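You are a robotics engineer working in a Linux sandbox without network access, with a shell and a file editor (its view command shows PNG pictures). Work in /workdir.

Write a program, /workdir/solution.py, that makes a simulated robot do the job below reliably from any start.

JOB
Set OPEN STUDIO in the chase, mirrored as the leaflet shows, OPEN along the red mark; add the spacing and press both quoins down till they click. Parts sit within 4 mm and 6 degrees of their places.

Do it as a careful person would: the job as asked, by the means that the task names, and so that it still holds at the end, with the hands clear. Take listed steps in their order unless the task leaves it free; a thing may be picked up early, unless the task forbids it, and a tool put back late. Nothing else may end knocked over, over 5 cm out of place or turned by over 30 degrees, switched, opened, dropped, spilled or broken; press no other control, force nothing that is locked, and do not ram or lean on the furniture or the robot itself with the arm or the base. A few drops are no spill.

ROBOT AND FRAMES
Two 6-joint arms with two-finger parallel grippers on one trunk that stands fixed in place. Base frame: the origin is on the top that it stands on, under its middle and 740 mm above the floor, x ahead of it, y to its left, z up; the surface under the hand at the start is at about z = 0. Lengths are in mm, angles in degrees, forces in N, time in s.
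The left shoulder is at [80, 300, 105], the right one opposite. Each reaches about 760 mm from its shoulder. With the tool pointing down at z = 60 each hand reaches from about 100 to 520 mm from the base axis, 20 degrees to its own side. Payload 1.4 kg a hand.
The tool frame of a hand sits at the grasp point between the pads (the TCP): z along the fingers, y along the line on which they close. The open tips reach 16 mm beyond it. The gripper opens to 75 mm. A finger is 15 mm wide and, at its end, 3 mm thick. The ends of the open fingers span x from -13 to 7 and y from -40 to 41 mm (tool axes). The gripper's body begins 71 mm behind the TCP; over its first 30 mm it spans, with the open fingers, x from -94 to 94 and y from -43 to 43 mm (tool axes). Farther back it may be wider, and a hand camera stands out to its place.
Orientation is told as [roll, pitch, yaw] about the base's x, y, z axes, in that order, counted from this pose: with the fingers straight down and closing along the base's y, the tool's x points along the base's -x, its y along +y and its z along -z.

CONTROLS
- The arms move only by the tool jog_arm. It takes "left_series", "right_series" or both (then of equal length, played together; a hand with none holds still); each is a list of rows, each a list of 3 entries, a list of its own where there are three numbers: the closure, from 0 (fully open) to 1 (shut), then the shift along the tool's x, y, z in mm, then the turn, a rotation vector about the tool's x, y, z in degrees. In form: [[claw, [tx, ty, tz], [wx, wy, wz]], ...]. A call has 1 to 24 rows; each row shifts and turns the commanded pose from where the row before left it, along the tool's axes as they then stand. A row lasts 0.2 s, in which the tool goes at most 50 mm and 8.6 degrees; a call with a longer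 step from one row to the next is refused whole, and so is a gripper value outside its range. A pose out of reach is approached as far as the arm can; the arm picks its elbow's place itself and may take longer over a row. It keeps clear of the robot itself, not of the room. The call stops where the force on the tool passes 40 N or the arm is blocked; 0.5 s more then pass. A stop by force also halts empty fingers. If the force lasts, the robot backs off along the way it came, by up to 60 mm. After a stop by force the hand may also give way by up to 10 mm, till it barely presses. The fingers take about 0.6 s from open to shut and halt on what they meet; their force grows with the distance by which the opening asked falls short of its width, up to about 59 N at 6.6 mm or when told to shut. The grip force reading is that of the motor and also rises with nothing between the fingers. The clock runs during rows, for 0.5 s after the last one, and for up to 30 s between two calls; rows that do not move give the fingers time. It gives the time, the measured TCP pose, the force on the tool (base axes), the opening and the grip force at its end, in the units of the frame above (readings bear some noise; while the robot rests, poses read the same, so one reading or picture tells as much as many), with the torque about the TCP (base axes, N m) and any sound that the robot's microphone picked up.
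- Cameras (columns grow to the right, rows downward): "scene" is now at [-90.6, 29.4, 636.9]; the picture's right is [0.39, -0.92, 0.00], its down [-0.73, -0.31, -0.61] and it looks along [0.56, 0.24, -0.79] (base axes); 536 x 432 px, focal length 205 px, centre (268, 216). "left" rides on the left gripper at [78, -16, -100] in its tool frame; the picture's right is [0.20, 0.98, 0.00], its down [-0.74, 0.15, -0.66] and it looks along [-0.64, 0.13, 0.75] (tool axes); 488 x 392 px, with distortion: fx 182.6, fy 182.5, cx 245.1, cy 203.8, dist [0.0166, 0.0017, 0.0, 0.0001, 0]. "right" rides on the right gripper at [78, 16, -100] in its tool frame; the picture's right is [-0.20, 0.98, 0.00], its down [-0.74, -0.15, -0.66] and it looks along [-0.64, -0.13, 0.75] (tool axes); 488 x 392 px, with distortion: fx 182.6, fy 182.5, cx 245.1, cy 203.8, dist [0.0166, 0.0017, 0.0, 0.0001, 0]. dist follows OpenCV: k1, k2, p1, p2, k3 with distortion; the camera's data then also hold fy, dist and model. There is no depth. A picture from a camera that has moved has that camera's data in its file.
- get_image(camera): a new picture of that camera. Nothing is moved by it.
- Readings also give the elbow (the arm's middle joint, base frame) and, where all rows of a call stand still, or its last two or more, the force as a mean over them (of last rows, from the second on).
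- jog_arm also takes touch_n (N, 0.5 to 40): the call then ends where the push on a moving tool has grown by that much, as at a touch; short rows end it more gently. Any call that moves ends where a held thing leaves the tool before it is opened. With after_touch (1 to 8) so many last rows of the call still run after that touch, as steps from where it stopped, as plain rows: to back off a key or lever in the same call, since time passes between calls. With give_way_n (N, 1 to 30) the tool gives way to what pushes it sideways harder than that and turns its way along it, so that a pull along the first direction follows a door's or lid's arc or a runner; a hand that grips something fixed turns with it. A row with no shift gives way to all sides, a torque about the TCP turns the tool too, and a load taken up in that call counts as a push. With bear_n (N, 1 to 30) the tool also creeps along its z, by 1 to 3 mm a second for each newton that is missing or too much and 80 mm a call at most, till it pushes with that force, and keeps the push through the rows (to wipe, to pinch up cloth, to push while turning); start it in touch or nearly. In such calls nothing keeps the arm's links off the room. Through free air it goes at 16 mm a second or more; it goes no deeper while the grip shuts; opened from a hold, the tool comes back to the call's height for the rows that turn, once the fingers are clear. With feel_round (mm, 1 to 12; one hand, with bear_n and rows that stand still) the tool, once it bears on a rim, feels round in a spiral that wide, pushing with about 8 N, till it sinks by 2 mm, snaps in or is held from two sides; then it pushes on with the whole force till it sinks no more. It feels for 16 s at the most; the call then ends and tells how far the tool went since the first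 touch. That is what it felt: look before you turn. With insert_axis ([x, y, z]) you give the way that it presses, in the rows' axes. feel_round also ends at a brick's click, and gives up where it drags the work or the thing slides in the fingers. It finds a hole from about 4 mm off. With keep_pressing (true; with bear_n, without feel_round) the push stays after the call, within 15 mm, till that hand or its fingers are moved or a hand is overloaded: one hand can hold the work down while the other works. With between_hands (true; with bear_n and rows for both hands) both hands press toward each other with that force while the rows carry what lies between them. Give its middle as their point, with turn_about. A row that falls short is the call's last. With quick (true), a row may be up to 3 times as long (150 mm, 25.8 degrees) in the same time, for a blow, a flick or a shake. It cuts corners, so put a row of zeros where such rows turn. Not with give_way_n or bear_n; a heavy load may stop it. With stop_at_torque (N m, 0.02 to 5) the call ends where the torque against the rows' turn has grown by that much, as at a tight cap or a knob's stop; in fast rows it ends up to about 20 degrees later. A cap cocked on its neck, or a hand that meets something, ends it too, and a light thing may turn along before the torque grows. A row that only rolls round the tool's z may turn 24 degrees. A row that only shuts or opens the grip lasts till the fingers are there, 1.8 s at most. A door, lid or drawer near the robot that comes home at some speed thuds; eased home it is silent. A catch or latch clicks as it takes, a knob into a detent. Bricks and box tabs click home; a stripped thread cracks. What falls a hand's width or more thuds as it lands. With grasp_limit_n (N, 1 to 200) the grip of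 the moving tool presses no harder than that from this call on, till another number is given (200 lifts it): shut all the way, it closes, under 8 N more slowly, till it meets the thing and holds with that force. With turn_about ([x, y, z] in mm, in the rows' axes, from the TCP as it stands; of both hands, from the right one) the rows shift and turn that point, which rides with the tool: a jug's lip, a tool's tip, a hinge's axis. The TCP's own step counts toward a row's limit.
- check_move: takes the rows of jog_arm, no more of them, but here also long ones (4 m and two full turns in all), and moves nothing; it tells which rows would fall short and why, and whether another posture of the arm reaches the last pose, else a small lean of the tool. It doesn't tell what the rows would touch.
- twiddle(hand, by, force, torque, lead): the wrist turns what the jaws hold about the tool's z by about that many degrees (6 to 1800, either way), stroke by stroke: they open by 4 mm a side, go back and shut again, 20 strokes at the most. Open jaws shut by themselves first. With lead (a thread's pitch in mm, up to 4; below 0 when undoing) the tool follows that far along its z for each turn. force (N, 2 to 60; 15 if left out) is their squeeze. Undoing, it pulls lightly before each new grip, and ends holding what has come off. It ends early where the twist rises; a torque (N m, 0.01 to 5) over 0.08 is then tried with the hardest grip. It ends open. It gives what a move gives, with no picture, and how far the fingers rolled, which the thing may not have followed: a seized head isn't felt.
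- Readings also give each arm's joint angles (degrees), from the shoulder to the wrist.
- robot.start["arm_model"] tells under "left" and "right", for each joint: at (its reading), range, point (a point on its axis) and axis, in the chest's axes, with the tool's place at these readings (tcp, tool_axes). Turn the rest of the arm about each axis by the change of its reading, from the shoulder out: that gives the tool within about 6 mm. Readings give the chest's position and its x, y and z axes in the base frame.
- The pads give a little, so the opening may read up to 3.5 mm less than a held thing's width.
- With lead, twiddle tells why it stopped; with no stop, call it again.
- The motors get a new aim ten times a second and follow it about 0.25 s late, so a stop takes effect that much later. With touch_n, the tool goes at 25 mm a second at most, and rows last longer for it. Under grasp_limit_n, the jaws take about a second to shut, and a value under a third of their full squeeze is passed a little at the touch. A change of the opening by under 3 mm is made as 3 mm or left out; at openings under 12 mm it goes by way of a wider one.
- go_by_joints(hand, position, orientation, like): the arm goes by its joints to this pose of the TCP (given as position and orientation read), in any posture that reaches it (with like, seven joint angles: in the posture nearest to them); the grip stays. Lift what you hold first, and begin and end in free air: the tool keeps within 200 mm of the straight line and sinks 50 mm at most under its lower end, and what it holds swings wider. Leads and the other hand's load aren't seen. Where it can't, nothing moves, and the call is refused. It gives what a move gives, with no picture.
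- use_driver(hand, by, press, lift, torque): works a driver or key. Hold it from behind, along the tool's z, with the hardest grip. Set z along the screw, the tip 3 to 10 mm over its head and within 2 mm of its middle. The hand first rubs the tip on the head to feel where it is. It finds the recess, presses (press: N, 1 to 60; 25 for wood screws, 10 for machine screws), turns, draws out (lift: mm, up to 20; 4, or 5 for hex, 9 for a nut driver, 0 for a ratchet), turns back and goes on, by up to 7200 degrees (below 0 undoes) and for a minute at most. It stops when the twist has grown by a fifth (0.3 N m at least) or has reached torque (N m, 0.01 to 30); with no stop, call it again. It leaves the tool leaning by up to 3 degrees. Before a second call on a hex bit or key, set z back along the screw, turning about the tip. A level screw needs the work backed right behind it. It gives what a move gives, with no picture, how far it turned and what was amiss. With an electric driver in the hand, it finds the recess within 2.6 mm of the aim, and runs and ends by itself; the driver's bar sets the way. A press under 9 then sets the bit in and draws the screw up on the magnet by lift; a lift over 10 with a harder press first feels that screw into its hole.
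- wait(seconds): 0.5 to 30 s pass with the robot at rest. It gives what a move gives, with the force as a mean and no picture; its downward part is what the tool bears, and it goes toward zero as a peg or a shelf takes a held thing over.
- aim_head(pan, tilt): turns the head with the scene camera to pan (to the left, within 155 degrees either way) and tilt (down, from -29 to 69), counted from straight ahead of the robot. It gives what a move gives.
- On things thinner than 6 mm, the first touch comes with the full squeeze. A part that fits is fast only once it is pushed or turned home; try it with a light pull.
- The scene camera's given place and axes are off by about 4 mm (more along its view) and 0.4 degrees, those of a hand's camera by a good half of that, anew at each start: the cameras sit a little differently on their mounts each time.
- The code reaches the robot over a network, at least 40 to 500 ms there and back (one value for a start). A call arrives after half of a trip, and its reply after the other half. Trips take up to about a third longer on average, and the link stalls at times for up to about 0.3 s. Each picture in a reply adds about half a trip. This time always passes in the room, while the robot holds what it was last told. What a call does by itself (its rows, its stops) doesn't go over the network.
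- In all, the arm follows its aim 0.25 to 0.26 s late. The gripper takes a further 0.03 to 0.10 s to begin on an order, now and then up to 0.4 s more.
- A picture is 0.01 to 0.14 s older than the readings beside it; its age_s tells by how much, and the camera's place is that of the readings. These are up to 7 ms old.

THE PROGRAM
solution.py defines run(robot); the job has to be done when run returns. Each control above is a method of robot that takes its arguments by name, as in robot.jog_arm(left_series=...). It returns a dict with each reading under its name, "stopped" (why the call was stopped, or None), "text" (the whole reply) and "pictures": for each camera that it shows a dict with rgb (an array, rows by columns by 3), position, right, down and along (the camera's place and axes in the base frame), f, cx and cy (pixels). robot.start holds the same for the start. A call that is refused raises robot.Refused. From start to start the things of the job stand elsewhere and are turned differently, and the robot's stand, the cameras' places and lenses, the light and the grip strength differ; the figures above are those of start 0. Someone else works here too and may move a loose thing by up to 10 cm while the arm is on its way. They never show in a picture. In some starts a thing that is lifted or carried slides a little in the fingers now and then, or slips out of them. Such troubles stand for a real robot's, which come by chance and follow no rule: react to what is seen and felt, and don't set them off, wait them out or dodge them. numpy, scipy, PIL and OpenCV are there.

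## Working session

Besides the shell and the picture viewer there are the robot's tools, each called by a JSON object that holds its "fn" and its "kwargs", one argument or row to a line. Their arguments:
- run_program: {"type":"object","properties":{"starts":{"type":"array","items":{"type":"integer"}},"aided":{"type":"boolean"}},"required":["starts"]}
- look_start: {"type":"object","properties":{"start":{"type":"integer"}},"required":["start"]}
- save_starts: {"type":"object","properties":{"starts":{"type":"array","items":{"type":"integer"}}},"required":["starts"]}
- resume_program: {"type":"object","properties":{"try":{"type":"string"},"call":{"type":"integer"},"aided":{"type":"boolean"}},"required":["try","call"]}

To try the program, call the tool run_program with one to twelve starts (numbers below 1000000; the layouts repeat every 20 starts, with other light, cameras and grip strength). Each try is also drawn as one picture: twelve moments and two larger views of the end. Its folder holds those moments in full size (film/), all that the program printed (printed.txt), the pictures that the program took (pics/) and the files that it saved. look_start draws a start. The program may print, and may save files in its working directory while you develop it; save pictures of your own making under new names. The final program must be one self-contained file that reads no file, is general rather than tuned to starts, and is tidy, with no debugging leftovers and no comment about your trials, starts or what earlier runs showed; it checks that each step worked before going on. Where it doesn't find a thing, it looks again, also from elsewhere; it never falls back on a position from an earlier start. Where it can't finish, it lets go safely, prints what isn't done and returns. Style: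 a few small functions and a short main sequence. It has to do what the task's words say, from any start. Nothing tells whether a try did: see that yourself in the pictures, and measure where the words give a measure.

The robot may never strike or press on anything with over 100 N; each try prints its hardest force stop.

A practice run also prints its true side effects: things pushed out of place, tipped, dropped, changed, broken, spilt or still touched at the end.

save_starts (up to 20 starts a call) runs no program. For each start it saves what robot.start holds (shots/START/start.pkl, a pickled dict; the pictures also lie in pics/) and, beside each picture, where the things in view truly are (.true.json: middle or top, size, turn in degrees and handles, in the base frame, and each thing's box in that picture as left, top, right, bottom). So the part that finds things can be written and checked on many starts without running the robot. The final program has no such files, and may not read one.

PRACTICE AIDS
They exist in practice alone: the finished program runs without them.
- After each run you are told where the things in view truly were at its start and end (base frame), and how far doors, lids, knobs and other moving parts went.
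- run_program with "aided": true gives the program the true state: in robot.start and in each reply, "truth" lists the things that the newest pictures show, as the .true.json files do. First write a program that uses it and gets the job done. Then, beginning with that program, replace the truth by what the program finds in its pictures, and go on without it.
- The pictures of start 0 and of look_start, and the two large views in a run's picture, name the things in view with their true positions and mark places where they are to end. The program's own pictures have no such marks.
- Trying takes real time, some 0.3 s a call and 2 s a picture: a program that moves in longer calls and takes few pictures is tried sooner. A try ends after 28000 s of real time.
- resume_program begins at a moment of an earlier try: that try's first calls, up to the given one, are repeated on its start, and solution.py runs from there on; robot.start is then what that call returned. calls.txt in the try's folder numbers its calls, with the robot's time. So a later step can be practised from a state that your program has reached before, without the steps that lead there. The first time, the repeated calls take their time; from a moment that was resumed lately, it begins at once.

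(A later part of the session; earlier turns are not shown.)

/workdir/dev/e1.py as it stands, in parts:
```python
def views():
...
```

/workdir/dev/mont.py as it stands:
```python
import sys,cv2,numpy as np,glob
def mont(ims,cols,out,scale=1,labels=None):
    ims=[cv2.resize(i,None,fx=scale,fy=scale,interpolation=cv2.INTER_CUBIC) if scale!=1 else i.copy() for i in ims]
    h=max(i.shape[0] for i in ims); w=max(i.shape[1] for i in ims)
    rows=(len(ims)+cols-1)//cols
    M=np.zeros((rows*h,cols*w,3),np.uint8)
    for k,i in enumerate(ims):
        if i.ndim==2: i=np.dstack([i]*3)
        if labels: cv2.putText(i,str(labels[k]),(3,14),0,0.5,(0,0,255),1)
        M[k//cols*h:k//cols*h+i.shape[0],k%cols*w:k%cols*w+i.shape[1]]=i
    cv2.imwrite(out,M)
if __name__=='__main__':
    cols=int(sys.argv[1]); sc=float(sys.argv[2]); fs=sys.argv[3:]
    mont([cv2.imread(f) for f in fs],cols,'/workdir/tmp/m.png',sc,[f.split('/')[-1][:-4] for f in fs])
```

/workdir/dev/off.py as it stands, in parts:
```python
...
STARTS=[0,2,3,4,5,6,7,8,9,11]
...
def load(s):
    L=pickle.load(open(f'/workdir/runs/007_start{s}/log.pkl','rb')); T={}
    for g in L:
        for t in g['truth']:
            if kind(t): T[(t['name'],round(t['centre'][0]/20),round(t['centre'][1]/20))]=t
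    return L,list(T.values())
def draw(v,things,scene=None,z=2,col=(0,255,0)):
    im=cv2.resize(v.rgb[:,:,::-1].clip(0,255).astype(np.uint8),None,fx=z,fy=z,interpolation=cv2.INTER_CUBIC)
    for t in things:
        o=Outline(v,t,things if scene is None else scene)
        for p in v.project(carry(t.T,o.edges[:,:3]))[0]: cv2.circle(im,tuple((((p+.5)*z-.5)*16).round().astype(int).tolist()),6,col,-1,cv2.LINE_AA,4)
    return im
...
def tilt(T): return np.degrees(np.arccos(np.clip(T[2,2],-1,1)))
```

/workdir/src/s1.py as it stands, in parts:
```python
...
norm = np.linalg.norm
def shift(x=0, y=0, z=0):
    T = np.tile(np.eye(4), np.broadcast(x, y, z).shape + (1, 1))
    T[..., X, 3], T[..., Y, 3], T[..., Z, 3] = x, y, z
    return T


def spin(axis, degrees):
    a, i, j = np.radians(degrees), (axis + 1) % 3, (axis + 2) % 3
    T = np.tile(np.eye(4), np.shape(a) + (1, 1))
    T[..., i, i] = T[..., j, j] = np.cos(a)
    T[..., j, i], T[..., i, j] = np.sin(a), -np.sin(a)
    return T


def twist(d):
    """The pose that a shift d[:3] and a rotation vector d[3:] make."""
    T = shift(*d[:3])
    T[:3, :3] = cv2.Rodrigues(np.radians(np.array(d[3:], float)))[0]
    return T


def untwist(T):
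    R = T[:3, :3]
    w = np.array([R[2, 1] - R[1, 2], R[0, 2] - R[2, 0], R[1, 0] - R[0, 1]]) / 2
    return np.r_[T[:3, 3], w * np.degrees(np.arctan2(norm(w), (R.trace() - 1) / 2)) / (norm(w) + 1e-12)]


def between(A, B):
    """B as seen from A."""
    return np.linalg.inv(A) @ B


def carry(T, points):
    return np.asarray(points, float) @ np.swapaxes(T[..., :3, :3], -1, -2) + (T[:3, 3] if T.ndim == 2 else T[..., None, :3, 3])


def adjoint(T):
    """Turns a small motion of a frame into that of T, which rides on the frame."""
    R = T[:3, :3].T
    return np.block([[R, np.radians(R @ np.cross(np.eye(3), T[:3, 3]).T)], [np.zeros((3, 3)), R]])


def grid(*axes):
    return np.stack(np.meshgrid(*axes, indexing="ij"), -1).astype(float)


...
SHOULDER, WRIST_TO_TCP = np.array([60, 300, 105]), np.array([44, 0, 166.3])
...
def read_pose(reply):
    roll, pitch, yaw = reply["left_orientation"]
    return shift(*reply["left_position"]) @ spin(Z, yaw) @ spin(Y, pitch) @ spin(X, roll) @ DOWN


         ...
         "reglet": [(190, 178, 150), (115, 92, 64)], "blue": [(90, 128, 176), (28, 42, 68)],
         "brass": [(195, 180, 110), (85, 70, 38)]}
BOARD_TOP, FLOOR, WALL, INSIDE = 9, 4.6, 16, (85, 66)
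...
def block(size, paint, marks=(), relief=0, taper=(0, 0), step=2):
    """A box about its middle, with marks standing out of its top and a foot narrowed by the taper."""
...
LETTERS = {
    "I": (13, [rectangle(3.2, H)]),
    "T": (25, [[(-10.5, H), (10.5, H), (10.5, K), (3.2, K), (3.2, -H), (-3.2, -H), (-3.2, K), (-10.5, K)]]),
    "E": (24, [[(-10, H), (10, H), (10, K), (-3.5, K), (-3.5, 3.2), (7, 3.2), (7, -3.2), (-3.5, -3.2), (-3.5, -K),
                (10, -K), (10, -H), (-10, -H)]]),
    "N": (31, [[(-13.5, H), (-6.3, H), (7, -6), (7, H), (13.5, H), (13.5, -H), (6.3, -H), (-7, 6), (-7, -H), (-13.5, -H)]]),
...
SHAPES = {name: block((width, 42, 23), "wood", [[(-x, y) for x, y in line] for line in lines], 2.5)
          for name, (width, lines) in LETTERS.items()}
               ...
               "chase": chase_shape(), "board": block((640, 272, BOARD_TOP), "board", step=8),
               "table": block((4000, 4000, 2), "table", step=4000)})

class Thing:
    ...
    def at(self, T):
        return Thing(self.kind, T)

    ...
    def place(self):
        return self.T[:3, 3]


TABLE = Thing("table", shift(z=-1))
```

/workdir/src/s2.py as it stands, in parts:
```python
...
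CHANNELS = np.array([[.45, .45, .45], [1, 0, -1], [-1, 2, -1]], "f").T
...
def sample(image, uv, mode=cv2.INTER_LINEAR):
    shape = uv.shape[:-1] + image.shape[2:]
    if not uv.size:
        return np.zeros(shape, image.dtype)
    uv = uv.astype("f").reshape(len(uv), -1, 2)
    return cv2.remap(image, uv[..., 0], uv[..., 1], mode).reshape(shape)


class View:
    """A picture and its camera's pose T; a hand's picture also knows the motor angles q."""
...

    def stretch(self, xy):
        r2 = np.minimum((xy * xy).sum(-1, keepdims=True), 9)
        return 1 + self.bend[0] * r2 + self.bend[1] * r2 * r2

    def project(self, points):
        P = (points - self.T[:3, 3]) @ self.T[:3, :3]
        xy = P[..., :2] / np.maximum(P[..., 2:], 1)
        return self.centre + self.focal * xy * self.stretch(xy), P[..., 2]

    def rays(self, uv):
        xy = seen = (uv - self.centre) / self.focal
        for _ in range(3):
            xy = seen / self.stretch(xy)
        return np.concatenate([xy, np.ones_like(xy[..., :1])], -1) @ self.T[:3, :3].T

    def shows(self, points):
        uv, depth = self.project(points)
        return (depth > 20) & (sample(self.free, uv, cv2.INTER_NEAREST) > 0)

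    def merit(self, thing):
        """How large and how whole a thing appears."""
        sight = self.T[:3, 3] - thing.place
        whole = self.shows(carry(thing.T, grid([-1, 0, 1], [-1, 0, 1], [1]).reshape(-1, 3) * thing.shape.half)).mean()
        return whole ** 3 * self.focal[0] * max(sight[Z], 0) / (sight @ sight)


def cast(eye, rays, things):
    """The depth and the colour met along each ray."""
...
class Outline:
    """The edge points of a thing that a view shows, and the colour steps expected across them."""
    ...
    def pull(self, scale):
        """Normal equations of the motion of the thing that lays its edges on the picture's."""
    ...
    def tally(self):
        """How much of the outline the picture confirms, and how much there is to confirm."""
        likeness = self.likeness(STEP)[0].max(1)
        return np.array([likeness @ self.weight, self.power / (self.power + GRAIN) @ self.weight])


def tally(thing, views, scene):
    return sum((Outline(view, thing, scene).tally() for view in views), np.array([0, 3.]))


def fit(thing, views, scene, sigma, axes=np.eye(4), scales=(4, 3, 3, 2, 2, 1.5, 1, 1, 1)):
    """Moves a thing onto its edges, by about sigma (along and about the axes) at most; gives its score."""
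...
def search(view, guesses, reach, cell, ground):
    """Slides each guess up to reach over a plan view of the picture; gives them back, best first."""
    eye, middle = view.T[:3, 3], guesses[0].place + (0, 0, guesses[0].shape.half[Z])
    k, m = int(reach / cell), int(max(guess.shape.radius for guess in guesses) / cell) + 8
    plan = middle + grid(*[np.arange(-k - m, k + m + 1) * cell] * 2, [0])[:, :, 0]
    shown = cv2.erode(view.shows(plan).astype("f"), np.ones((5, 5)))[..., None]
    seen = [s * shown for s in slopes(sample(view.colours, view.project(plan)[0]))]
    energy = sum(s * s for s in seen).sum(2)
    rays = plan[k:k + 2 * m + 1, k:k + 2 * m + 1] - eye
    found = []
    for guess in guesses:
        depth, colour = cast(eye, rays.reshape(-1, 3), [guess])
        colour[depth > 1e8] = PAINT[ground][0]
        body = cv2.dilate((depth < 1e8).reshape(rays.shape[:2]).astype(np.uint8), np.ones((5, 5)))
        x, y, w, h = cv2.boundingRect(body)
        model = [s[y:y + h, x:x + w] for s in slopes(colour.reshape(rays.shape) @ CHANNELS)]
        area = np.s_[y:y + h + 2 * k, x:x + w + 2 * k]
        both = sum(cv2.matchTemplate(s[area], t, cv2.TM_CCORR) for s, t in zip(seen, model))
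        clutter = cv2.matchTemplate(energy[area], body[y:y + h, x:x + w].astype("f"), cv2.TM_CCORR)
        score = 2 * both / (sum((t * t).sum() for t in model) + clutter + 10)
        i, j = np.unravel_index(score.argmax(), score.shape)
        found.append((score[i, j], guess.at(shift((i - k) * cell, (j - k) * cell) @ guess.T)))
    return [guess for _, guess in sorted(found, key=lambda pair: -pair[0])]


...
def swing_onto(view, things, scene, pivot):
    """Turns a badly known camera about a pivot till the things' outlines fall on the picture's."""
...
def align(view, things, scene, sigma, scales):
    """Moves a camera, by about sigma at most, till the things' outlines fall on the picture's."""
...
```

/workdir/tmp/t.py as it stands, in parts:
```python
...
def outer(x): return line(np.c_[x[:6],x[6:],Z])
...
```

```bash
cd /workdir; python - <<'E'
s=open('src/s1.py').read()
s=s.replace('''         "brass": [(195, 180, 110), (85, 70, 38)]}''','''         "brass": [(195, 180, 110), (85, 70, 38)], "paper": [(200, 198, 180)] * 2}''')
s=s.replace('''               "table": block(''','''               "leaflet": block((420, 2, 292), "paper", step=10), "table": block(''')
open('src/s1.py','w').write(s)
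s=open('src/s2.py').read()
s=s.replace("(0, 0, guesses[0].shape.half[Z])","(0, 0, 10)")
open('src/s2.py','w').write(s)
E
cat > src/s3.py <<'E'


# ---------------------------------------------------------------- finding the things

# The forme as the leaflet shows it: its parts in the order of setting, and their places in the chase.
FORME = [("blank", 75, 45), ("O", 50, 45), ("P", 21.5, 45), ("E", -4, 45), ("N", -31.5, 45), ("blank", -57, 45),
         ("reglet", 8.5, 17.5), ("S", 72, -10), ("T", 46.5, -10), ("U", 19.5, -10), ("D", -9, -10), ("I", -29.5, -10),
         ("O", -51, -10), ("blue bar", 8.5, -39.5), ("long quoin", 8.5, -57), ("short quoin", -76.5, 17.5)]
QUOINS = ["long quoin", "short quoin"]
BARS = ["reglet", "blue bar"] + QUOINS
CELL = 4
PLAN = grid(np.arange(-100, 850, CELL), np.arange(-350, 850, CELL), [0])[:, :, 0]


def is_bar(kind):
    return kind in BARS


def beyond(thing, points):
    """How far points lie outside an upright thing's footprint; below 0 inside it."""
    return (np.abs(carry(np.linalg.inv(thing.T), points)[..., :2]) - thing.shape.half[:2]).max(-1)


def ground(board, points):
    return np.where(beyond(board, points) < 0, BOARD_TOP, 0)


def half_height(thing):
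    return np.abs(thing.T[Z, :3]) @ thing.shape.half


def set_down(kind, x, y, turned, height):
    thing = Thing(kind, shift(x, y, height) @ turned)
    return thing.at(shift(z=half_height(thing)) @ thing.T)


def levelled(T):
    """The nearest pose in which a box rests on one of its faces, and the angle to it."""
    up = T[:3, np.abs(T[Z, :3]).argmax()]
    up = up * np.sign(up[Z])
    angle, axis = np.degrees(np.arccos(min(up[Z], 1))), np.cross(up, (0, 0, 1))
    level = twist(np.r_[0, 0, 0, axis * angle / (norm(axis) + 1e-12)]) @ T
    level[:3, 3] = T[:3, 3]
    return level, angle


def best_views(thing, views, count=3):
    merits = np.array([view.merit(thing) for view in views])
    return [views[i] for i in np.argsort(-merits)[:count] if merits[i] > merits.max() / 4]


def refit(thing, views, scene, board):
    """Fits a loose part freely, then again as resting flat if it nearly does."""
    fit(thing, views, scene, (6, 6, 2.5, 6, 6, 8))
    level, angle = levelled(thing.T)
    flat = set_down(thing.kind, 0, 0, shift(*-level[:3, 3] * (0, 0, 1)) @ level, ground(board, thing.place))
    thing.flat = angle < (3.5 if is_bar(thing.kind) else 9) and abs(flat.place[Z] - thing.place[Z]) < 4
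    if thing.flat:
        thing.T = flat.T
        fit(thing, views, scene, (3, 3, .1, .2, .2, 4), scales=(2, 1.5, 1))
    return thing.score


def guesses(kinds, spot, board, upright):
    """The ways in which parts may stand, or else lie, at a spot; near the board's edge they may lean on it."""
    u, v = carry(np.linalg.inv(board.T), spot)[:2]
    outward = (0, np.sign(u), 0) if abs(u) - board.shape.half[X] > abs(v) - board.shape.half[Y] else (-np.sign(v), 0, 0)
    lean = twist(np.r_[0, 0, 0, 22 * board.T[:3, :3] @ outward])
    for kind in kinds:
        axis = X if is_bar(kind) else Y
        plain = SHAPES[kind].mask is None
        faces = [np.eye(4)] if upright else [spin(axis, 90)] + [spin(axis, -90), spin(axis, 180)] * (not plain)
        for face, yaw in itertools.product(faces, range(0, 180 if plain or is_bar(kind) else 360, 5 if is_bar(kind) else 15)):
            yield set_down(kind, *spot[:2], spin(Z, yaw) @ face, ground(board, spot))
            if -12 < beyond(board, spot) < 32 and not is_bar(kind):
                yield set_down(kind, *spot[:2], lean @ spin(Z, yaw) @ face, 0)


def worth(thing):
    return thing.confirmed - .4 * thing.expected


def identify(kinds, spot, views, scene, board):
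    """The part of one of these kinds that best explains the pictures near a spot, if any does."""
    view = max(views, key=lambda view: view.merit(Thing("O", shift(*spot[:2], 15))))
    paint, tried = "board" if ground(board, spot) else "table", []
    for upright in (True, False):
        for bars, reach, cell in ((False, 22, 1.7), (True, 65, 2.6)):
            options = list(guesses([kind for kind in kinds if is_bar(kind) == bars], spot, board, upright))
            picked = []
            for option in search(view, options, reach, cell, paint)[:40] if options else []:
                if len(picked) < 4 and not any(p.kind == option.kind and norm(p.T[:3, :3] - option.T[:3, :3]) < .8 for p in picked):
                    picked.append(option)
            for option in picked:
                if option.kind in QUOINS or option.kind in kinds:
                    refit(option, best_views(option, views), scene, board)
            tried += [option for option in picked if not any(overlap(option, other) for other in scene if other.kind in dict.fromkeys(k for k, *_ in FORME))]
        best = max(tried, key=worth, default=None)
        if best and best.score > .62 and best.kind in LETTERS and best.kind != "I":
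            break
    return best if best and best.score > .45 else None


def overlap(a, b):
    points = carry(between(b.T, a.T), grid(*[np.linspace(-.8, .8, 5)] * 3).reshape(-1, 3) * a.shape.half)
    return (np.abs(points) < b.shape.half).all(1).mean() > .15


def colour_map(views, board):
    """Lightness, warmth and yellowness over the plan, as they stand out from their surroundings."""
    points = PLAN + np.multiply.outer(ground(board, PLAN) + 11, (0, 0, 1))
    total, weights = 0, 1e-20
    for view in views:
        sight = view.T[:3, 3] - points
        sharp = view.shows(points) * (view.focal[0] * sight[..., Z] / (sight * sight).sum(-1))
        weight = (sharp * (sharp > .25))[..., None] ** 2
        total, weights = total + weight * (np.log(sample(view.rgb, view.project(points)[0]) + 8) @ CHANNELS), weights + weight
    seen = weights[..., 0] > 1e-9
    colours = total / weights
    colours = np.where(seen[..., None], colours - np.median(colours[seen], 0), 0) * (100, 150, 500)
    around = cv2.medianBlur(np.clip(colours + 128, 0, 255).astype(np.uint8), 31) - 128.
    return cv2.GaussianBlur((colours - around) / (100, 150, 500) * seen[..., None], (0, 0), 1.3)


def find_parts(wanted, views, scene, board, barred):
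    """Looks for the wanted parts wherever their colours stand out, but not in the barred cells of the plan."""
    light, warm, yellow = np.moveaxis(colour_map(views, board), -1, 0)
    clues = [(["blue bar"], -warm / .2), ([*LETTERS, *QUOINS, "reglet"], yellow / .05),
             (["reglet", *QUOINS], light / .2), (["blank"], -yellow / .015 + np.minimum(warm, .3) / .1)]
    wanted, found = list(wanted), []
    for kinds, clue in clues:
        clue, misses = clue * ~barred, 0
        while misses < 12:
            for thing in scene + found:
                if thing.kind not in ("board", "table", "leaflet"):
                    clue[covers(thing, 7)] = 0
            missing = [kind for kind in kinds if kind in wanted]
            if not missing or clue.max() < 1:
                break
            spot = PLAN[np.unravel_index(clue.argmax(), clue.shape)]
            clue[norm(PLAN - spot, axis=2) < 16] = 0
            part = identify(missing, spot, views, scene + found, board)
            misses += part is None
            if part:
                found.append(part)
                wanted.remove(part.kind)
    return found


def corners(thing):
    return carry(thing.T, grid(*[[-1, 1]] * 3).reshape(-1, 3) * thing.shape.half)


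def covers(thing, margin):
    """The cells of the plan within a margin of a thing."""
    mask = np.zeros(PLAN.shape[:2], np.uint8)
    hull = cv2.convexHull(((corners(thing) - PLAN[0, 0])[:, [Y, X]] / CELL * 16).astype(np.int32))
    cv2.fillConvexPoly(mask, hull, 1, shift=4)
    cv2.polylines(mask, [hull], True, 1, max(1, round(2 * margin / CELL)), shift=4)
    return mask > 0


def find_furniture(view):
    """The board, the chase on it and the leaflet behind it, from the scene camera."""
    middle = view.T[:3, 3] - view.T[:3, Z] * view.T[Z, 3] / view.T[Z, Z]
    board = search(view, [set_down("board", *middle[:2], spin(Z, a), 0) for a in range(0, 180, 4)], 250, 8, "table")[0]
    fit(board, [view], [TABLE], (15, 15, .1, .1, .1, 5))
    if board.T[:3, Y] @ (board.place - SHOULDER) < 0:
        board.T = board.T @ spin(Z, 180)
    chase = search(view, [Thing("chase", shift(*board.place[:2], BOARD_TOP) @ spin(Z, a)) for a in range(0, 360, 6)], 300, 5, "board")[0]
    fit(chase, [view], [board, TABLE], (10, 10, .5, 1, 1, 5))
    leaflet = Thing("leaflet", board.T @ shift(0, 260, 129) @ spin(X, -24))
    for reach in (150, 60, 30):
        middle = shift(*leaflet.place)
        leaflet = search(view, [leaflet.at(middle @ spin(Z, a) @ between(middle, leaflet.T)) for a in np.linspace(-.1, .1, 9) * reach], reach, 6, "table")[0]
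    fit(leaflet, [view], [board, TABLE], (15, 15, .1, .1, .1, 4))
    return board, chase, leaflet


def heaps(view):
    """Heights over the plan for large yellow heaps such as a rag."""
    yellow = np.log(sample(view.rgb, view.project(PLAN + (0, 0, 8))[0]) + 8) @ CHANNELS[:, 2]
    mask = ((yellow - np.median(yellow) > .17) & view.shows(PLAN)).astype(np.uint8)
    round_ = lambda mm: cv2.getStructuringElement(cv2.MORPH_ELLIPSE, (mm // CELL | 1,) * 2)
    core = cv2.dilate(cv2.erode(mask, round_(90)), round_(150))
    mask = cv2.morphologyEx(mask & core, cv2.MORPH_OPEN, round_(44))
    depth = cv2.distanceTransform(mask, cv2.DIST_L2, 3) * CELL
    return np.minimum(1.3 * depth, 80)
E
cat > tmp/d2.py <<'E'
exec(open('/workdir/dev/off.py').read())
def job(s):
    L,T=load(s); cal,mount,sv,views,board,chase=pickle.load(open(f'tmp/cal{s}.pkl','rb')); t0=time.time()
    b,c,leaf=find_furniture(sv); heap=heaps(sv)
    barred=(heap>5)|covers(leaf,8)|covers(chase,8)|(norm(PLAN-SHOULDER*(1,1,0),axis=2)>680)|(norm(PLAN-SHOULDER*(1,1,0),axis=2)<90)|(norm(PLAN,axis=2)<70)
    scene=[chase,board,TABLE]
    P=find_parts([k for k,*_ in FORME],views[:12],scene,board,barred)
    off=chase.place[:2]-[t for t in T if kind(t)=='chase'][0]['centre'][:2]; o=''
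    for p in P:
        t=min(T,key=lambda t:norm(p.place[:2]-off-t['centre'][:2])); e=p.place-np.r_[off,0]-t['centre']
        ok=kind(t)==p.kind and norm(e)<5 and abs(tilt(p.T)-t['tilt'])<6
        o+=' %s:%d'%(p.kind[:4],p.score*100)+('' if ok else '[%s %s t%d/%d]'%(kind(t)[:4],e.round().astype(int),tilt(p.T),t['tilt']))
    print(s,'%.0fs'%(time.time()-t0),len(P),'leaf %.2f'%leaf.score,leaf.place.round(),o)
    pickle.dump((P,leaf,heap),open(f'tmp/parts{s}.pkl','wb'))
    im=draw(sv,P+[leaf,board],scene+P,z=2)
    for p in sv.project(PLAN[(heap>0)&(heap<8)]+(0,0,8))[0]: cv2.circle(im,tuple((p*2).astype(int).tolist()),1,(255,0,255),-1)
    return im[160:680,300:900]
if __name__=='__main__':
    with Pool(2) as p: ims=p.map(job,STARTS,1)
    mont(ims,5,'tmp/m.png',.65,STARTS)
E
python tmp/d2.py
```

```text
(no output)
```

View /workdir/tmp/m.png

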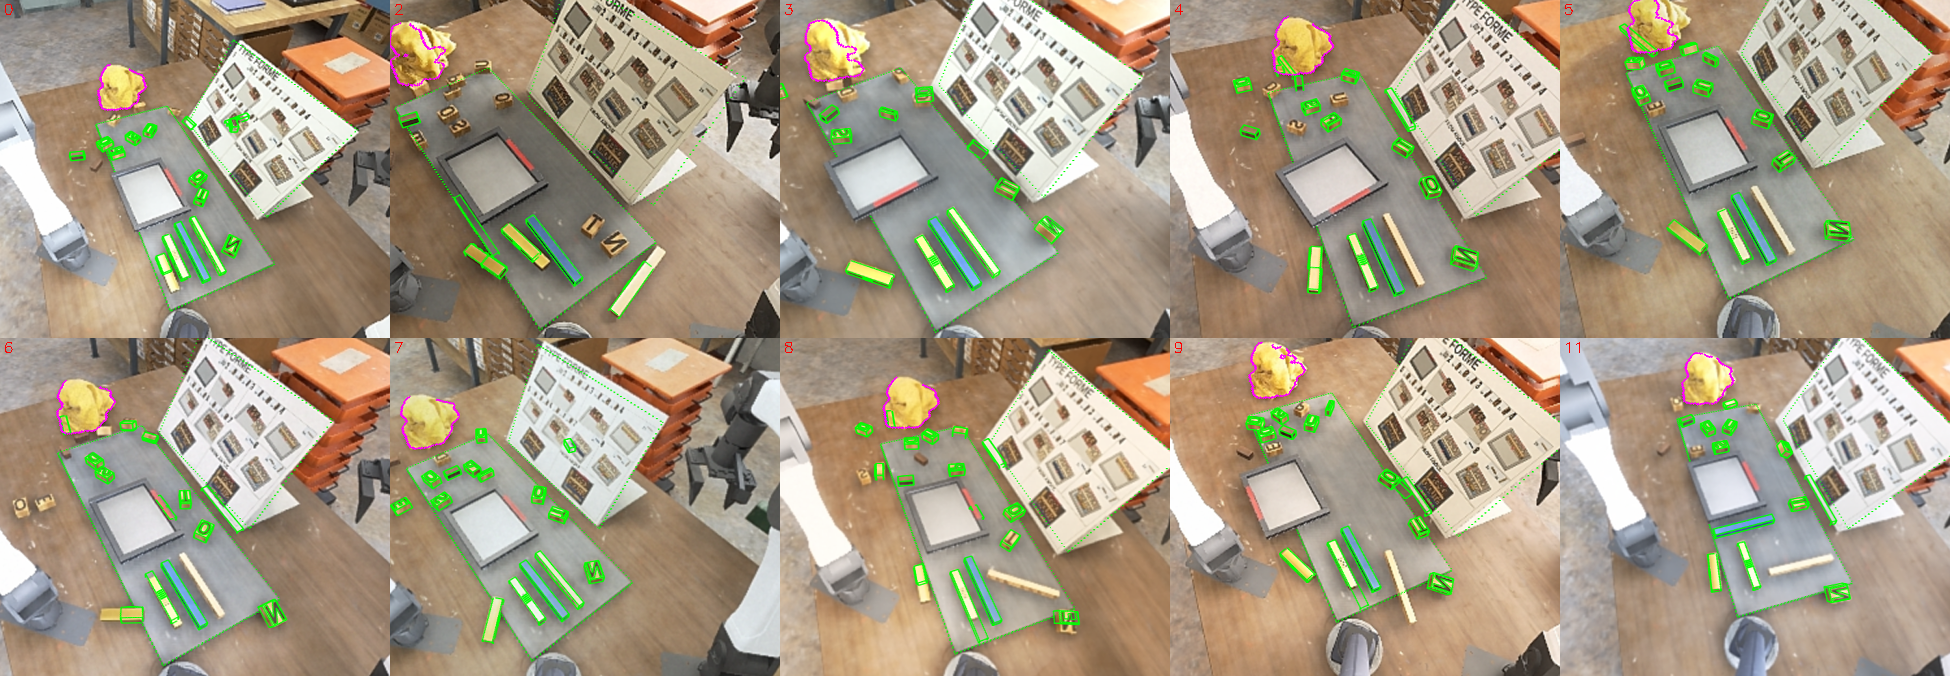

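```bash
cd /workdir; python - <<'E'
s=open('src/s3.py').read()
a=s.index('def identify'); b=s.index('def overlap')
s=s[:a]+'''def identify(kinds, spot, views, scene, board):
    """The part of one of these kinds that best explains the pictures near a spot."""
    paint, tried = "board" if ground(board, spot) else "table", []
    for bars, upright in ((False, True), (True, True), (True, False), (False, False)):
        options, picked = list(guesses([kind for kind in kinds if is_bar(kind) == bars], spot, board, upright)), []
        if not options:
            continue
        view = max(views, key=lambda view: sum(view.merit(option) for option in options[:36:9]))
        for option in search(view, options, *((65, 2.6) if bars else (22, 1.7)), paint)[:40]:
            if len(picked) < 4 and not any(p.kind == option.kind and norm(p.T[:3, :3] - option.T[:3, :3]) < .8 for p in picked):
                picked.append(option)
        for option in picked:
            refit(option, best_views(option, views), scene, board)
        tried += picked
        best = max(tried, key=worth)
        if best.score > .65 and best.kind in LETTERS and best.kind != "I" and not bars and upright:
            break
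    return best


'''+s[b:]
a=s.index('def find_parts'); b=s.index('def corners')
s=s[:a]+'''def find_parts(wanted, views, scene, board, barred):
    """Looks for parts of the wanted kinds wherever their colours stand out, but not in the barred cells of the plan."""
    light, warm, yellow = np.moveaxis(colour_map(views, board), -1, 0)
    clues = [(["blue bar"], -warm / .25), ([*LETTERS, *QUOINS, "reglet"], yellow / .06),
             (["reglet", *QUOINS], light / .25), (["blank"], -yellow / .02 + np.minimum(warm, .3) / .15)]
    found = []
    for kinds, clue in clues:
        kinds, clue = [kind for kind in kinds if kind in wanted], clue * ~barred
        for _ in range(2 * len(kinds) + 6):
            for part in found:
                clue[covers(part, 9)] = 0
            if not kinds or clue.max() < 1:
                break
            spot = PLAN[np.unravel_index(clue.argmax(), clue.shape)]; c=clue.max()
            clue[norm(PLAN - spot, axis=2) < 16] = 0
            part = identify(kinds, spot, views, scene + found, board); part.clue=c; ALL.append(part)
            rivals = [other for other in found if overlap(part, other) or overlap(other, part)]
            if part.score > .5 and worth(part) > sum(map(worth, rivals)):
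                found = [other for other in found if other not in rivals] + [part]
    return found


'''+s[b:]
s=s.replace('''    core = cv2.dilate(cv2.erode(mask, round_(90)), round_(150))''','''    mask = cv2.morphologyEx(mask, cv2.MORPH_CLOSE, round_(12))
    core = cv2.dilate(cv2.erode(mask, round_(70)), round_(150))''').replace("np.median(yellow) > .17","np.median(yellow) > .13")
open('src/s3.py','w').write(s)
s=open('src/s2.py').read()
s=s.replace('''    def stretch(''','''    def hide(self, thing):
        uv = grid(*[np.arange(0, n, 4) + 1.5 for n in self.free.shape])[..., ::-1]
        clear = cast(self.T[:3, 3], self.rays(uv).reshape(-1, 3), [thing])[0].reshape(uv.shape[:2]) > 1e8
        self.free &= cv2.resize(cv2.erode(clear.astype(np.uint8), None), self.free.shape[::-1])

    def stretch(''')
open('src/s2.py','w').write(s)
s=open('tmp/d2.py').read()
s=s.replace("    scene=[chase","    ALL.clear()\n    for v in views: v.hide(leaf)\n    scene=[chase").replace("def job","ALL=[]\ndef job").replace("for p in P:\n","for p in ALL:\n")
s=s.replace("""o+=' %s:%d'%(p.kind[:4],p.score*100)+('' if ok else '[%s %s t%d/%d]'%(kind(t)[:4],e.round().astype(int),tilt(p.T),t['tilt']))""",
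"""o+=' '+'~'*(p not in P)+'%s:%d'%(p.kind[:3],p.score*100)+('' if ok else '[%s %s t%d/%d]'%(kind(t)[:3],','.join(map(str,e.round().astype(int))),tilt(p.T),t['tilt']) if norm(e)<40 else '[-%.1f]'%p.clue)""").replace("leaf.place.round(),o)","o,flush=True)")
open('tmp/d2.py','w').write(s)
E
python tmp/d2.py
```

```text
< truncated: earlier output is in /tmp/bash_jobs.1000/f7c1ab225c03/stdout >
3.8] I:81 N:66 T:82 ~T:41[E 33,10,-1 t0/0] ~E:51[E 22,23,0 t0/0] ~O:48[O 18,-2,4 t4/0] S:79 ~I:39[O 17,-9,-11 t5/0] ~sho:35[-2.1] ~T:33[D 33,13,3 t15/0] reg:80 ~P:32[P 24,2,0 t0/0] ~O:48[O 18,-2,4 t4/0] ~I:33[D 26,8,-2 t78/0] ~lon:20[-1.8] ~O:48[O 18,-2,4 t4/0] ~sho:34[-1.7] ~P:35[P 38,6,-9 t10/0] ~I:24[-1.5] ~T:28[-1.5] ~O:48[O 18,-2,4 t4/0] ~I:40[O 17,-9,-11 t6/0] ~P:32[P 24,2,0 t0/0] E:53[E 22,23,0 t0/0] ~reg:34[-1.4] ~T:28[-1.3] ~P:34[P 37,4,-7 t11/0] ~sho:18[-2.7] ~reg:9[-2.6] ~sho:31[N 27,0,-6 t0/22] ~sho:18[-2.3] ~lon:17[-2.3] ~sho:14[N 21,-26,-7 t179/22] ~sho:15[-2.1] ~sho:31[N 23,-7,-6 t3/22] ~sho:10[N 28,-4,-9 t89/22] ~sho:33[T -2,-30,-13 t89/0] ~sho:14[-1.9] ~reg:33[-1.9] ~bla:28[-19.0] ~bla:28[-16.7] ~bla:28[-5.0] ~bla:39[-4.6] bla:88 ~bla:9[-3.6] ~bla:27[-3.3] ~bla:40[-2.8]
5 117s 14 leaf 0.28  blu:84 ~blu:13[S -6,28,1 t91/15] ~blu:24[D 0,33,-10 t97/0] ~blu:36[-1.5] ~blu:36[-1.5] ~blu:36[-1.5] ~blu:36[-1.4] ~blu:33[-1.4] sho:80[-8.2] sho:50[-5.2] ~sho:45[-4.9] S:54 reg:60[lon -12,-17,-3 t93/0] P:65 I:75 ~sho:46[-3.2] U:84 N:78 O:85 ~lon:42[-2.8] O:75 T:76 D:76 ~sho:42[-2.3] ~D:16[-2.0] ~reg:20[-2.0] ~sho:47[-1.9] ~lon:47[-1.9] ~P:64 ~S:14[-1.8] E:79 ~sho:45[-1.7] ~D:17[-1.7] ~reg:22[-1.7] ~lon:22[-1.7] ~T:20[-1.6] ~T:20[-1.6] ~lon:27[-1.4] ~sho:34[S 6,-17,0 t87/15] ~sho:4[-1.6] ~reg:6[-1.6] ~lon:43[-1.6] ~reg:4[-1.5] ~sho:31[O 0,18,-2 t179/0] ~reg:4[-1.4] ~reg:42[-1.4]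 ~reg:48[-1.3] ~sho:31[S 4,-18,3 t177/15] ~reg:33[-1.3] ~reg:3[-1.3] ~bla:26[-16.3] ~bla:34[-10.9] ~bla:27[-4.9] ~bla:26[-4.6] ~bla:22[-4.3] ~bla:26[P -2,19,-7 t0/28] ~bla:22[-3.9] ~bla:39[-3.8]
6 137s 15 leaf 0.33  blu:88 ~blu:10[-1.3] ~blu:33[-1.3] ~blu:5[-1.2] ~blu:8[bla -6,-26,-1 t94/0] ~blu:29[-1.2] ~blu:37[-1.1] ~blu:23[-1.1] ~I:37[-6.3] ~lon:55[lon 10,8,0 t0/0] ~sho:44[-5.4] O:51[-5.4] ~I:36[-4.6] ~lon:48[-4.3] ~sho:49[-3.6] ~I:48[I 1,3,-4 t107/0] ~sho:33[-3.5] ~E:36[P 3,-3,2 t26/17] I:52[I 21,4,-10 t0/0] D:80 N:75 ~P:37[P -5,3,5 t18/17] S:81 O:77 ~P:37[P -5,3,5 t17/17] T:82 ~I:46[I 1,2,-5 t101/0] ~I:47[P -9,5,-3 t107/17] ~I:37[-2.7] ~I:19[P 6,10,-12 t89/17] ~sho:34[-2.4] ~D:49[P -4,4,4 t21/17] lon:68 ~lon:36[-2.3] E:71 ~I:45[I 1,2,-5 t100/0] ~I:28[P 0,16,-11 t90/17] ~I:33[-2.0] reg:74[-1.8] ~sho:33[-1.7] ~reg:38[-1.4] ~reg:39[-1.4] reg:78 ~reg:39[-1.3] ~sho:20[O 4,-28,-7 t86/0] ~sho:24[-1.3] ~sho:22[bla 7,25,8 t87/90] ~sho:76[-1.2] ~sho:38[D -26,-11,-1 t173/0] ~reg:39[-1.2] ~bla:8[-11.3] bla:57[-4.6] bla:56[-4.1] bla:54[bla -12,-6,2 t20/90] ~bla:26[-3.9] ~bla:30[-3.5] ~bla:28[-2.9] ~bla:29[-2.8]
7 123s 17 leaf 0.41  blu:87 ~blu:25[-2.0] ~blu:24[-2.0] ~blu:35[-1.9] ~blu:34[-1.9] ~blu:36[-1.8] ~blu:24[-1.7] ~blu:25[-1.7] lon:65 sho:80[-5.5] ~sho:37[-3.2] P:81 T:74 I:80 ~I:32[-2.9] O:81 O:78 ~I:32[-2.5] E:69 N:80 U:77 S:81 ~D:44 ~I:31[-2.0] ~I:20[-1.9] ~I:31[-1.8] ~D:44 ~reg:25[-1.6] ~I:38[-1.6] ~E:29[-1.5] ~I:63[U 17,-1,-15 t89/0] ~E:78[T -1,1,-7 t2/0] ~D:44 ~D:44[O 12,0,-9 t0/0] ~I:31[-1.2] ~I:39[-1.2] ~O:45[U 17,-4,-9 t4/0] ~I:32[-1.1] ~sho:32[-2.1] ~reg:40[-1.8] reg:71 ~sho:11[-1.6] ~reg:60[-1.6] ~reg:37[-1.5] ~reg:34[-1.5] ~reg:61[-1.5] ~sho:15[-1.4] ~sho:41[O 13,-25,-4 t98/0] reg:65[-1.3] ~reg:39[-1.3] ~bla:30[-16.8] ~bla:38[-16.1] bla:88 ~bla:22[-4.2] ~bla:22[-3.9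] ~bla:9[-3.0] bla:50[-3.0] bla:50[-3.0]
8 125s 21 leaf 0.50  blu:86 ~blu:13[-1.8] ~blu:19[-1.6] ~blu:13[-1.6] ~blu:19[-1.6] ~blu:19[-1.6] ~blu:33[-1.5] ~blu:12[-1.5] sho:57[-4.5] I:59[-4.4] lon:65[lon 2,-2,-3 t89/0] O:58[E -3,1,-2 t88/90] I:65 O:56 P:76 U:73 D:68 N:66 O:71 ~I:40[-3.2] T:77 ~lon:83[lon 1,1,-7 t7/0] ~lon:56[-2.8] I:70[I 15,-3,-9 t1/0] ~I:41[-2.6] ~I:41[-2.6] S:74 ~I:41[-2.5] ~lon:56[-2.4] ~I:38[-2.0] reg:84[-2.0] U:73[-1.9] ~lon:56[-1.7] ~I:38[-1.7] ~I:64 reg:79 ~I:63 ~E:66[N 9,1,1 t24/13] ~reg:29[-1.8] reg:89[-1.7] ~reg:46[-1.6] ~reg:20[-1.6] ~sho:40[-1.5] ~reg:29[-1.5] ~reg:29[-1.5] ~reg:24[-1.4] ~reg:72[reg 1,-17,0 t0/0] ~reg:28[-1.4] ~reg:17[-1.4] ~sho:30[-1.4] ~bla:35[-14.5] ~bla:32[-10.3] ~bla:46[-3.9] bla:87 ~bla:32[-3.6] ~bla:31[-3.6] bla:86 ~bla:43[-3.4]
Still running in the background as job /tmp/bash_jobs.1000/f7c1ab225c03 (pid 2322).
```

```bash
kill -- -$(cat /tmp/bash_jobs.1000/f7c1ab225c03/pid) 2>/dev/null; cd /workdir; cat > tmp/t.py <<'E'
exec(open('/workdir/dev/off.py').read())
ims=[]
for s in (3,5,6):
    cal,mount,sv,views,board,chase=pickle.load(open(f'tmp/cal{s}.pkl','rb')); b,c,leaf=find_furniture(sv)
    for v in views: v.hide(leaf)
    M=colour_map(views[:12],board)[:215,40:260][::-1,::-1]
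    ims+=[np.clip(128+M[...,i]*k,0,255).astype(np.uint8) for i,k in((0,200),(1,300),(2,1200))]
mont(ims,3,'tmp/m.png',2)
E
python tmp/t.py
```

```text
(no output)
```

View /workdir/tmp/m.png

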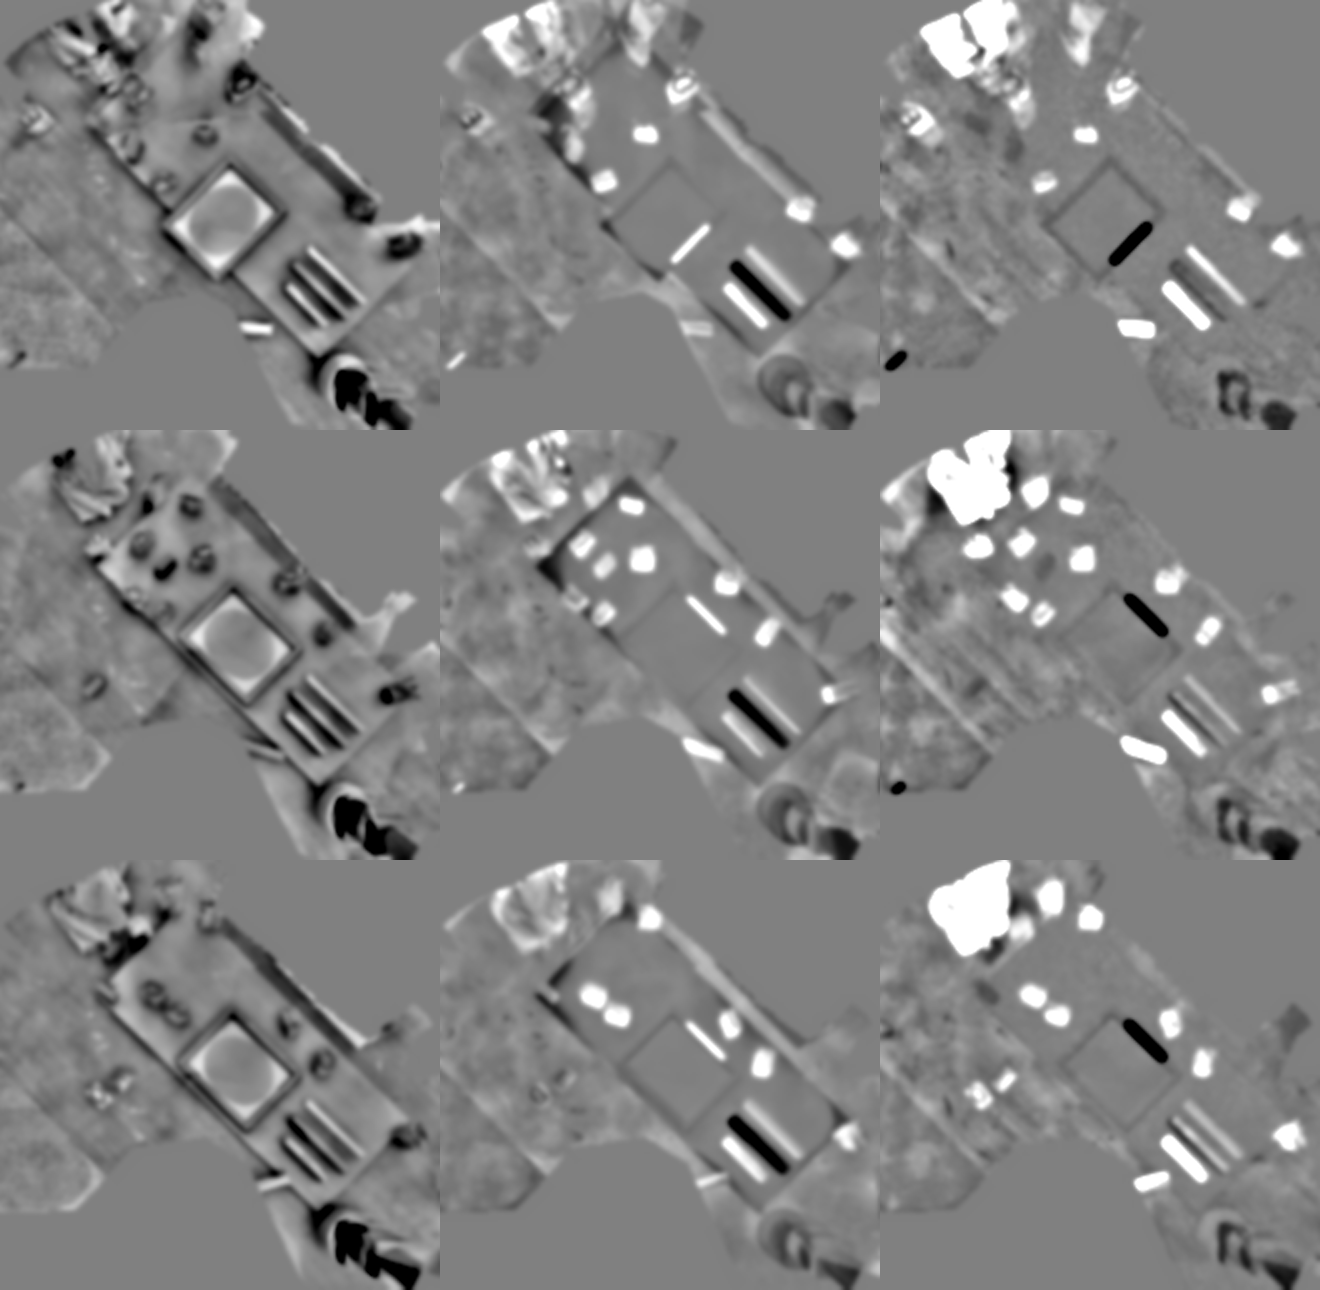

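```bash
cd /workdir; cat > tmp/c6.py <<'E'
exec(open('/workdir/dev/off.py').read())
def job(s):
    L,T=load(s); cal,mount,sv,views,board,chase=pickle.load(open(f'tmp/cal{s}.pkl','rb'))
    th=[Thing(kind(t),shift(*t['centre'][:2],t['foot_top_z'][0]+(0 if kind(t)=='chase' else t['size'][2]/2))@spin(Z,t['yaw']+90*(kind(t)=='short quoin'))) for t in T if t['tilt']==0 and (s!=8 or kind(t)!='reglet')]
    B=Thing('board',shift(361,177,4.5)@spin(Z,45)); th.append(B); G=B.T@np.linalg.inv(board.T); out=[]
    for v,g in zip(views,L[2:]):
        T0=G@v.T; best=None
        for k in range(2):
            v.T=T0
            if k: swing_onto(v,th,th+[TABLE],T0@between(mount,np.eye(4)))
            align(v,th,th+[TABLE],(8,8,8,3,3,3),(5,4,3,3,2,2,1.5,1,1,1,1,1))
            O=[Outline(v,t,th+[TABLE]) for t in th]; ta=sum(o.tally() for o in O)
            H=sum(adjoint(between(v.T,o.thing.T)).T@o.pull(1)[0]@adjoint(between(v.T,o.thing.T)) for o in O)
            if best is None or ta[0]>best[2][0]: best=(v.T,H,ta)
        out.append(best+(v.q,np.array(g['left_joint angles']),untwist(between(best[0]@shift(0,0,150),T0@shift(0,0,150)))))
    return mount,out
if __name__=='__main__':
    with Pool(2) as p: R=dict(zip(STARTS,p.map(job,STARTS,1)))
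    pickle.dump(R,open('tmp/cams2.pkl','wb'))
    for s in (3,):
        for T,H,ta,q,j,e in R[s][1]: print('%.2f %4d'%(ta[0]/ta[1],ta[1]),q.round().astype(int),q[:4]-j[[0,1,3,4]]*[-1,1,1,1],e)
E
python tmp/c6.py
```

```text
0.81  535 [40  7 94 79  0  0] [-0.  -0.1  0.1 -0. ] [-0.  -0.8  3.  -0.1 -0.3 -0.1]
0.83  624 [ 1  0 99 81  0  0] [ 0.   0.   0.  -0.1] [ 2.   0.5  0.4  0.2 -0.4 -0.2]
0.82 1490 [-40   1  99  81   0  -1] [ 0.  0. -0.  0.] [ 1.  -0.3 -1.1 -0.2 -0.1 -0. ]
0.81  793 [-75   1 101  79   0   0] [ 0. -0. -0. -0.] [-0.1 -0.5 -1.2 -0.3  0.1  0. ]
0.78  682 [-72  30  68  82   0   0] [-0.  -0.1  0.1 -0.1] [ 1.3  0.2 -2.3 -0.3  0.1 -0.4]
0.81  950 [-45  30  68  82   0   0] [ 0.1 -0.1  0.  -0. ] [ 1.4  0.1 -1.7 -0.5  0.1 -0.2]
0.77  946 [-20  30  68  82   0   0] [ 0.  -0.   0.1  0. ] [ 1.1 -0.  -1.3 -0.1 -0.  -0.1]
0.79  715 [ 5 30 68 82  0  0] [-0.1 -0.  -0.  -0. ] [ 0.9  0.4 -0.2 -0.  -0.1 -0.1]
0.79  603 [30 30 68 82  0  0] [ 0.1  0.  -0.2  0.1] [ 0.9 -0.5  0.9 -0.3 -0.2 -0.3]
0.21  493 [25 53 28 80  0  0] [-0.   0.2 -0.3  0.2] [-2.6  8.  -4.6 -8.6 -2.4  3.8]
0.05  388 [10 60 21 75  0  0] [ 0.   0.4 -0.9  0.5] [-1.6  3.1  0.   0.4  0.3 -1.1]
0.25  489 [-4 59 24 73  0  0] [ 0.  0. -0. -0.] [-3.5  6.  -6.3 -5.2 -6.6  2.5]
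0.10  582 [-10   0 109  63   0 -20] [-0.  -0.   0.   0.1] [ 6.5 -0.8  1.5  0.3  1.   1.9]
0.80  652 [ -9  -8 117  70   4 -92] [ 0.   0.  -0.   0.1] [-0.4  1.1 -0.   0.6  0.2  0.1]
0.84  548 [ -1  -2 115  67  -1 -73] [-0.   0.1 -0.1  0. ] [-0.1  1.4  1.2  0.4 -0.1 -0.1]
0.79  449 [ -3  20  93  69  12 -18] [-0.   0.1 -0.1 -0. ] [-0.3 -0.5 -0.7  0.6 -0.1  0.1]
0.85  578 [ -4   4 103  72   6  -5] [-0.1  0.1 -0.  -0. ] [ 0.7  0.  -0.4  0.4 -0.4  0.1]
0.76  794 [ 8 39 64 77  0 14] [-0.   0.1 -0.   0. ] [ 2.6 -0.  -0.9 -0.1  0.  -0.2]
0.78  648 [-15  46  51  81   0  68] [ 0. -0.  0.  0.] [ 1.2  0.3 -3.4 -0.6  0.5  0.2]
0.77  862 [-65  10 104  67   0  -9] [ 0.   0.   0.  -0.1] [-0.2 -0.4 -1.5 -0.4 -0.   0. ]
0.69  183 [-63  31  75  48   0  -4] [ 0.   0.  -0.1  0.1] [ 1.1  3.8 -1.4 -0.7  0.  -0.3]
0.75  587 [ 21  17  97  40   2 -17] [ 0.   0.  -0.   0.1] [ 0.7  1.8  2.2 -0.3 -0.2 -0.6]
0.63  390 [ 13  52  43  55   1 -14] [ 0.  -0.1  0.1 -0. ] [-1.1  4.6  2.3 -0.3 -0.5 -0.7]
```

```bash
cd /workdir; cat > tmp/t.py <<'E'
exec(open('/workdir/dev/off.py').read())
for s in STARTS:
    L,T=load(s); m=between(read_pose(L[0]),View(L[0]['pictures']['left']).T)
    print(s,' '.join('%.1f'%norm(untwist(between(read_pose(g),View(g['pictures']['left']).T@np.linalg.inv(m)))[:3]) for g in L[2:16]))
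print({k:v for k,v in L[5]['pictures']['left'].items() if k!='rgb'})
L,T=load(3); cal,mount,sv,views,board,chase=pickle.load(open('tmp/cal3.pkl','rb'))
th=[Thing(kind(t),shift(*t['centre'][:2],t['foot_top_z'][0]+(0 if kind(t)=='chase' else t['size'][2]/2))@spin(Z,t['yaw'])) for t in T if t['tilt']==0]+[board]
mont([draw(v,th,z=1.5)[:330] for v in views[9:13]],2,'tmp/m.png')
E
python tmp/t.py
```

```text
0 0.7 0.5 0.6 1.1 0.7 0.6 0.4 0.1 0.6 11.3 14.6 0.4 1.3 0.7
2 0.7 0.4 0.3 1.1 0.8 0.7 0.7 0.6 1.2 0.7 0.6 1.4 6.5 1.3
3 0.6 0.6 0.9 0.7 1.1 1.7 0.4 0.5 0.4 4.6 5.0 1.2 0.6 0.8
4 1.4 0.6 0.8 1.0 1.0 0.9 0.3 0.6 0.4 0.9 0.4 0.4 3.0 1.2
5 0.7 0.5 0.4 1.1 1.2 0.9 0.1 0.3 0.5 1.0 0.7 0.3 1.7 0.8
6 0.6 0.2 0.7 0.9 0.9 0.3 0.7 0.5 0.2 1.7 0.2 1.6 4.5 0.1
7 1.2 0.2 0.3 0.7 0.9 0.6 0.4 0.5 1.5 0.6 0.7 0.8 1.1 0.9
8 0.6 0.4 0.4 0.8 1.2 1.1 0.4 0.5 0.4 0.5 0.3 1.2 1.1 0.9
9 0.6 0.1 0.5 1.3 1.0 0.7 0.6 0.3 0.5 0.8 0.2 0.6 1.7 0.8
11 0.5 0.5 0.8 0.9 0.7 0.6 0.7 0.4 1.1 0.5 0.5 0.9 1.9 0.8
{'position': array([ 82.6, 148. , 240.3]), 'right': array([ 0.9,  0.5, -0. ]), 'down': array([ 0.3, -0.7,  0.7]), 'along': array([ 0.3, -0.6, -0.8]), 'f': 182.6, 'cx': 245.1, 'cy': 203.8, 'fy': 182.5, 'dist': array([0., 0., 0., 0., 0.]), 'model': 'radial', 'age_s': 0.025}
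```

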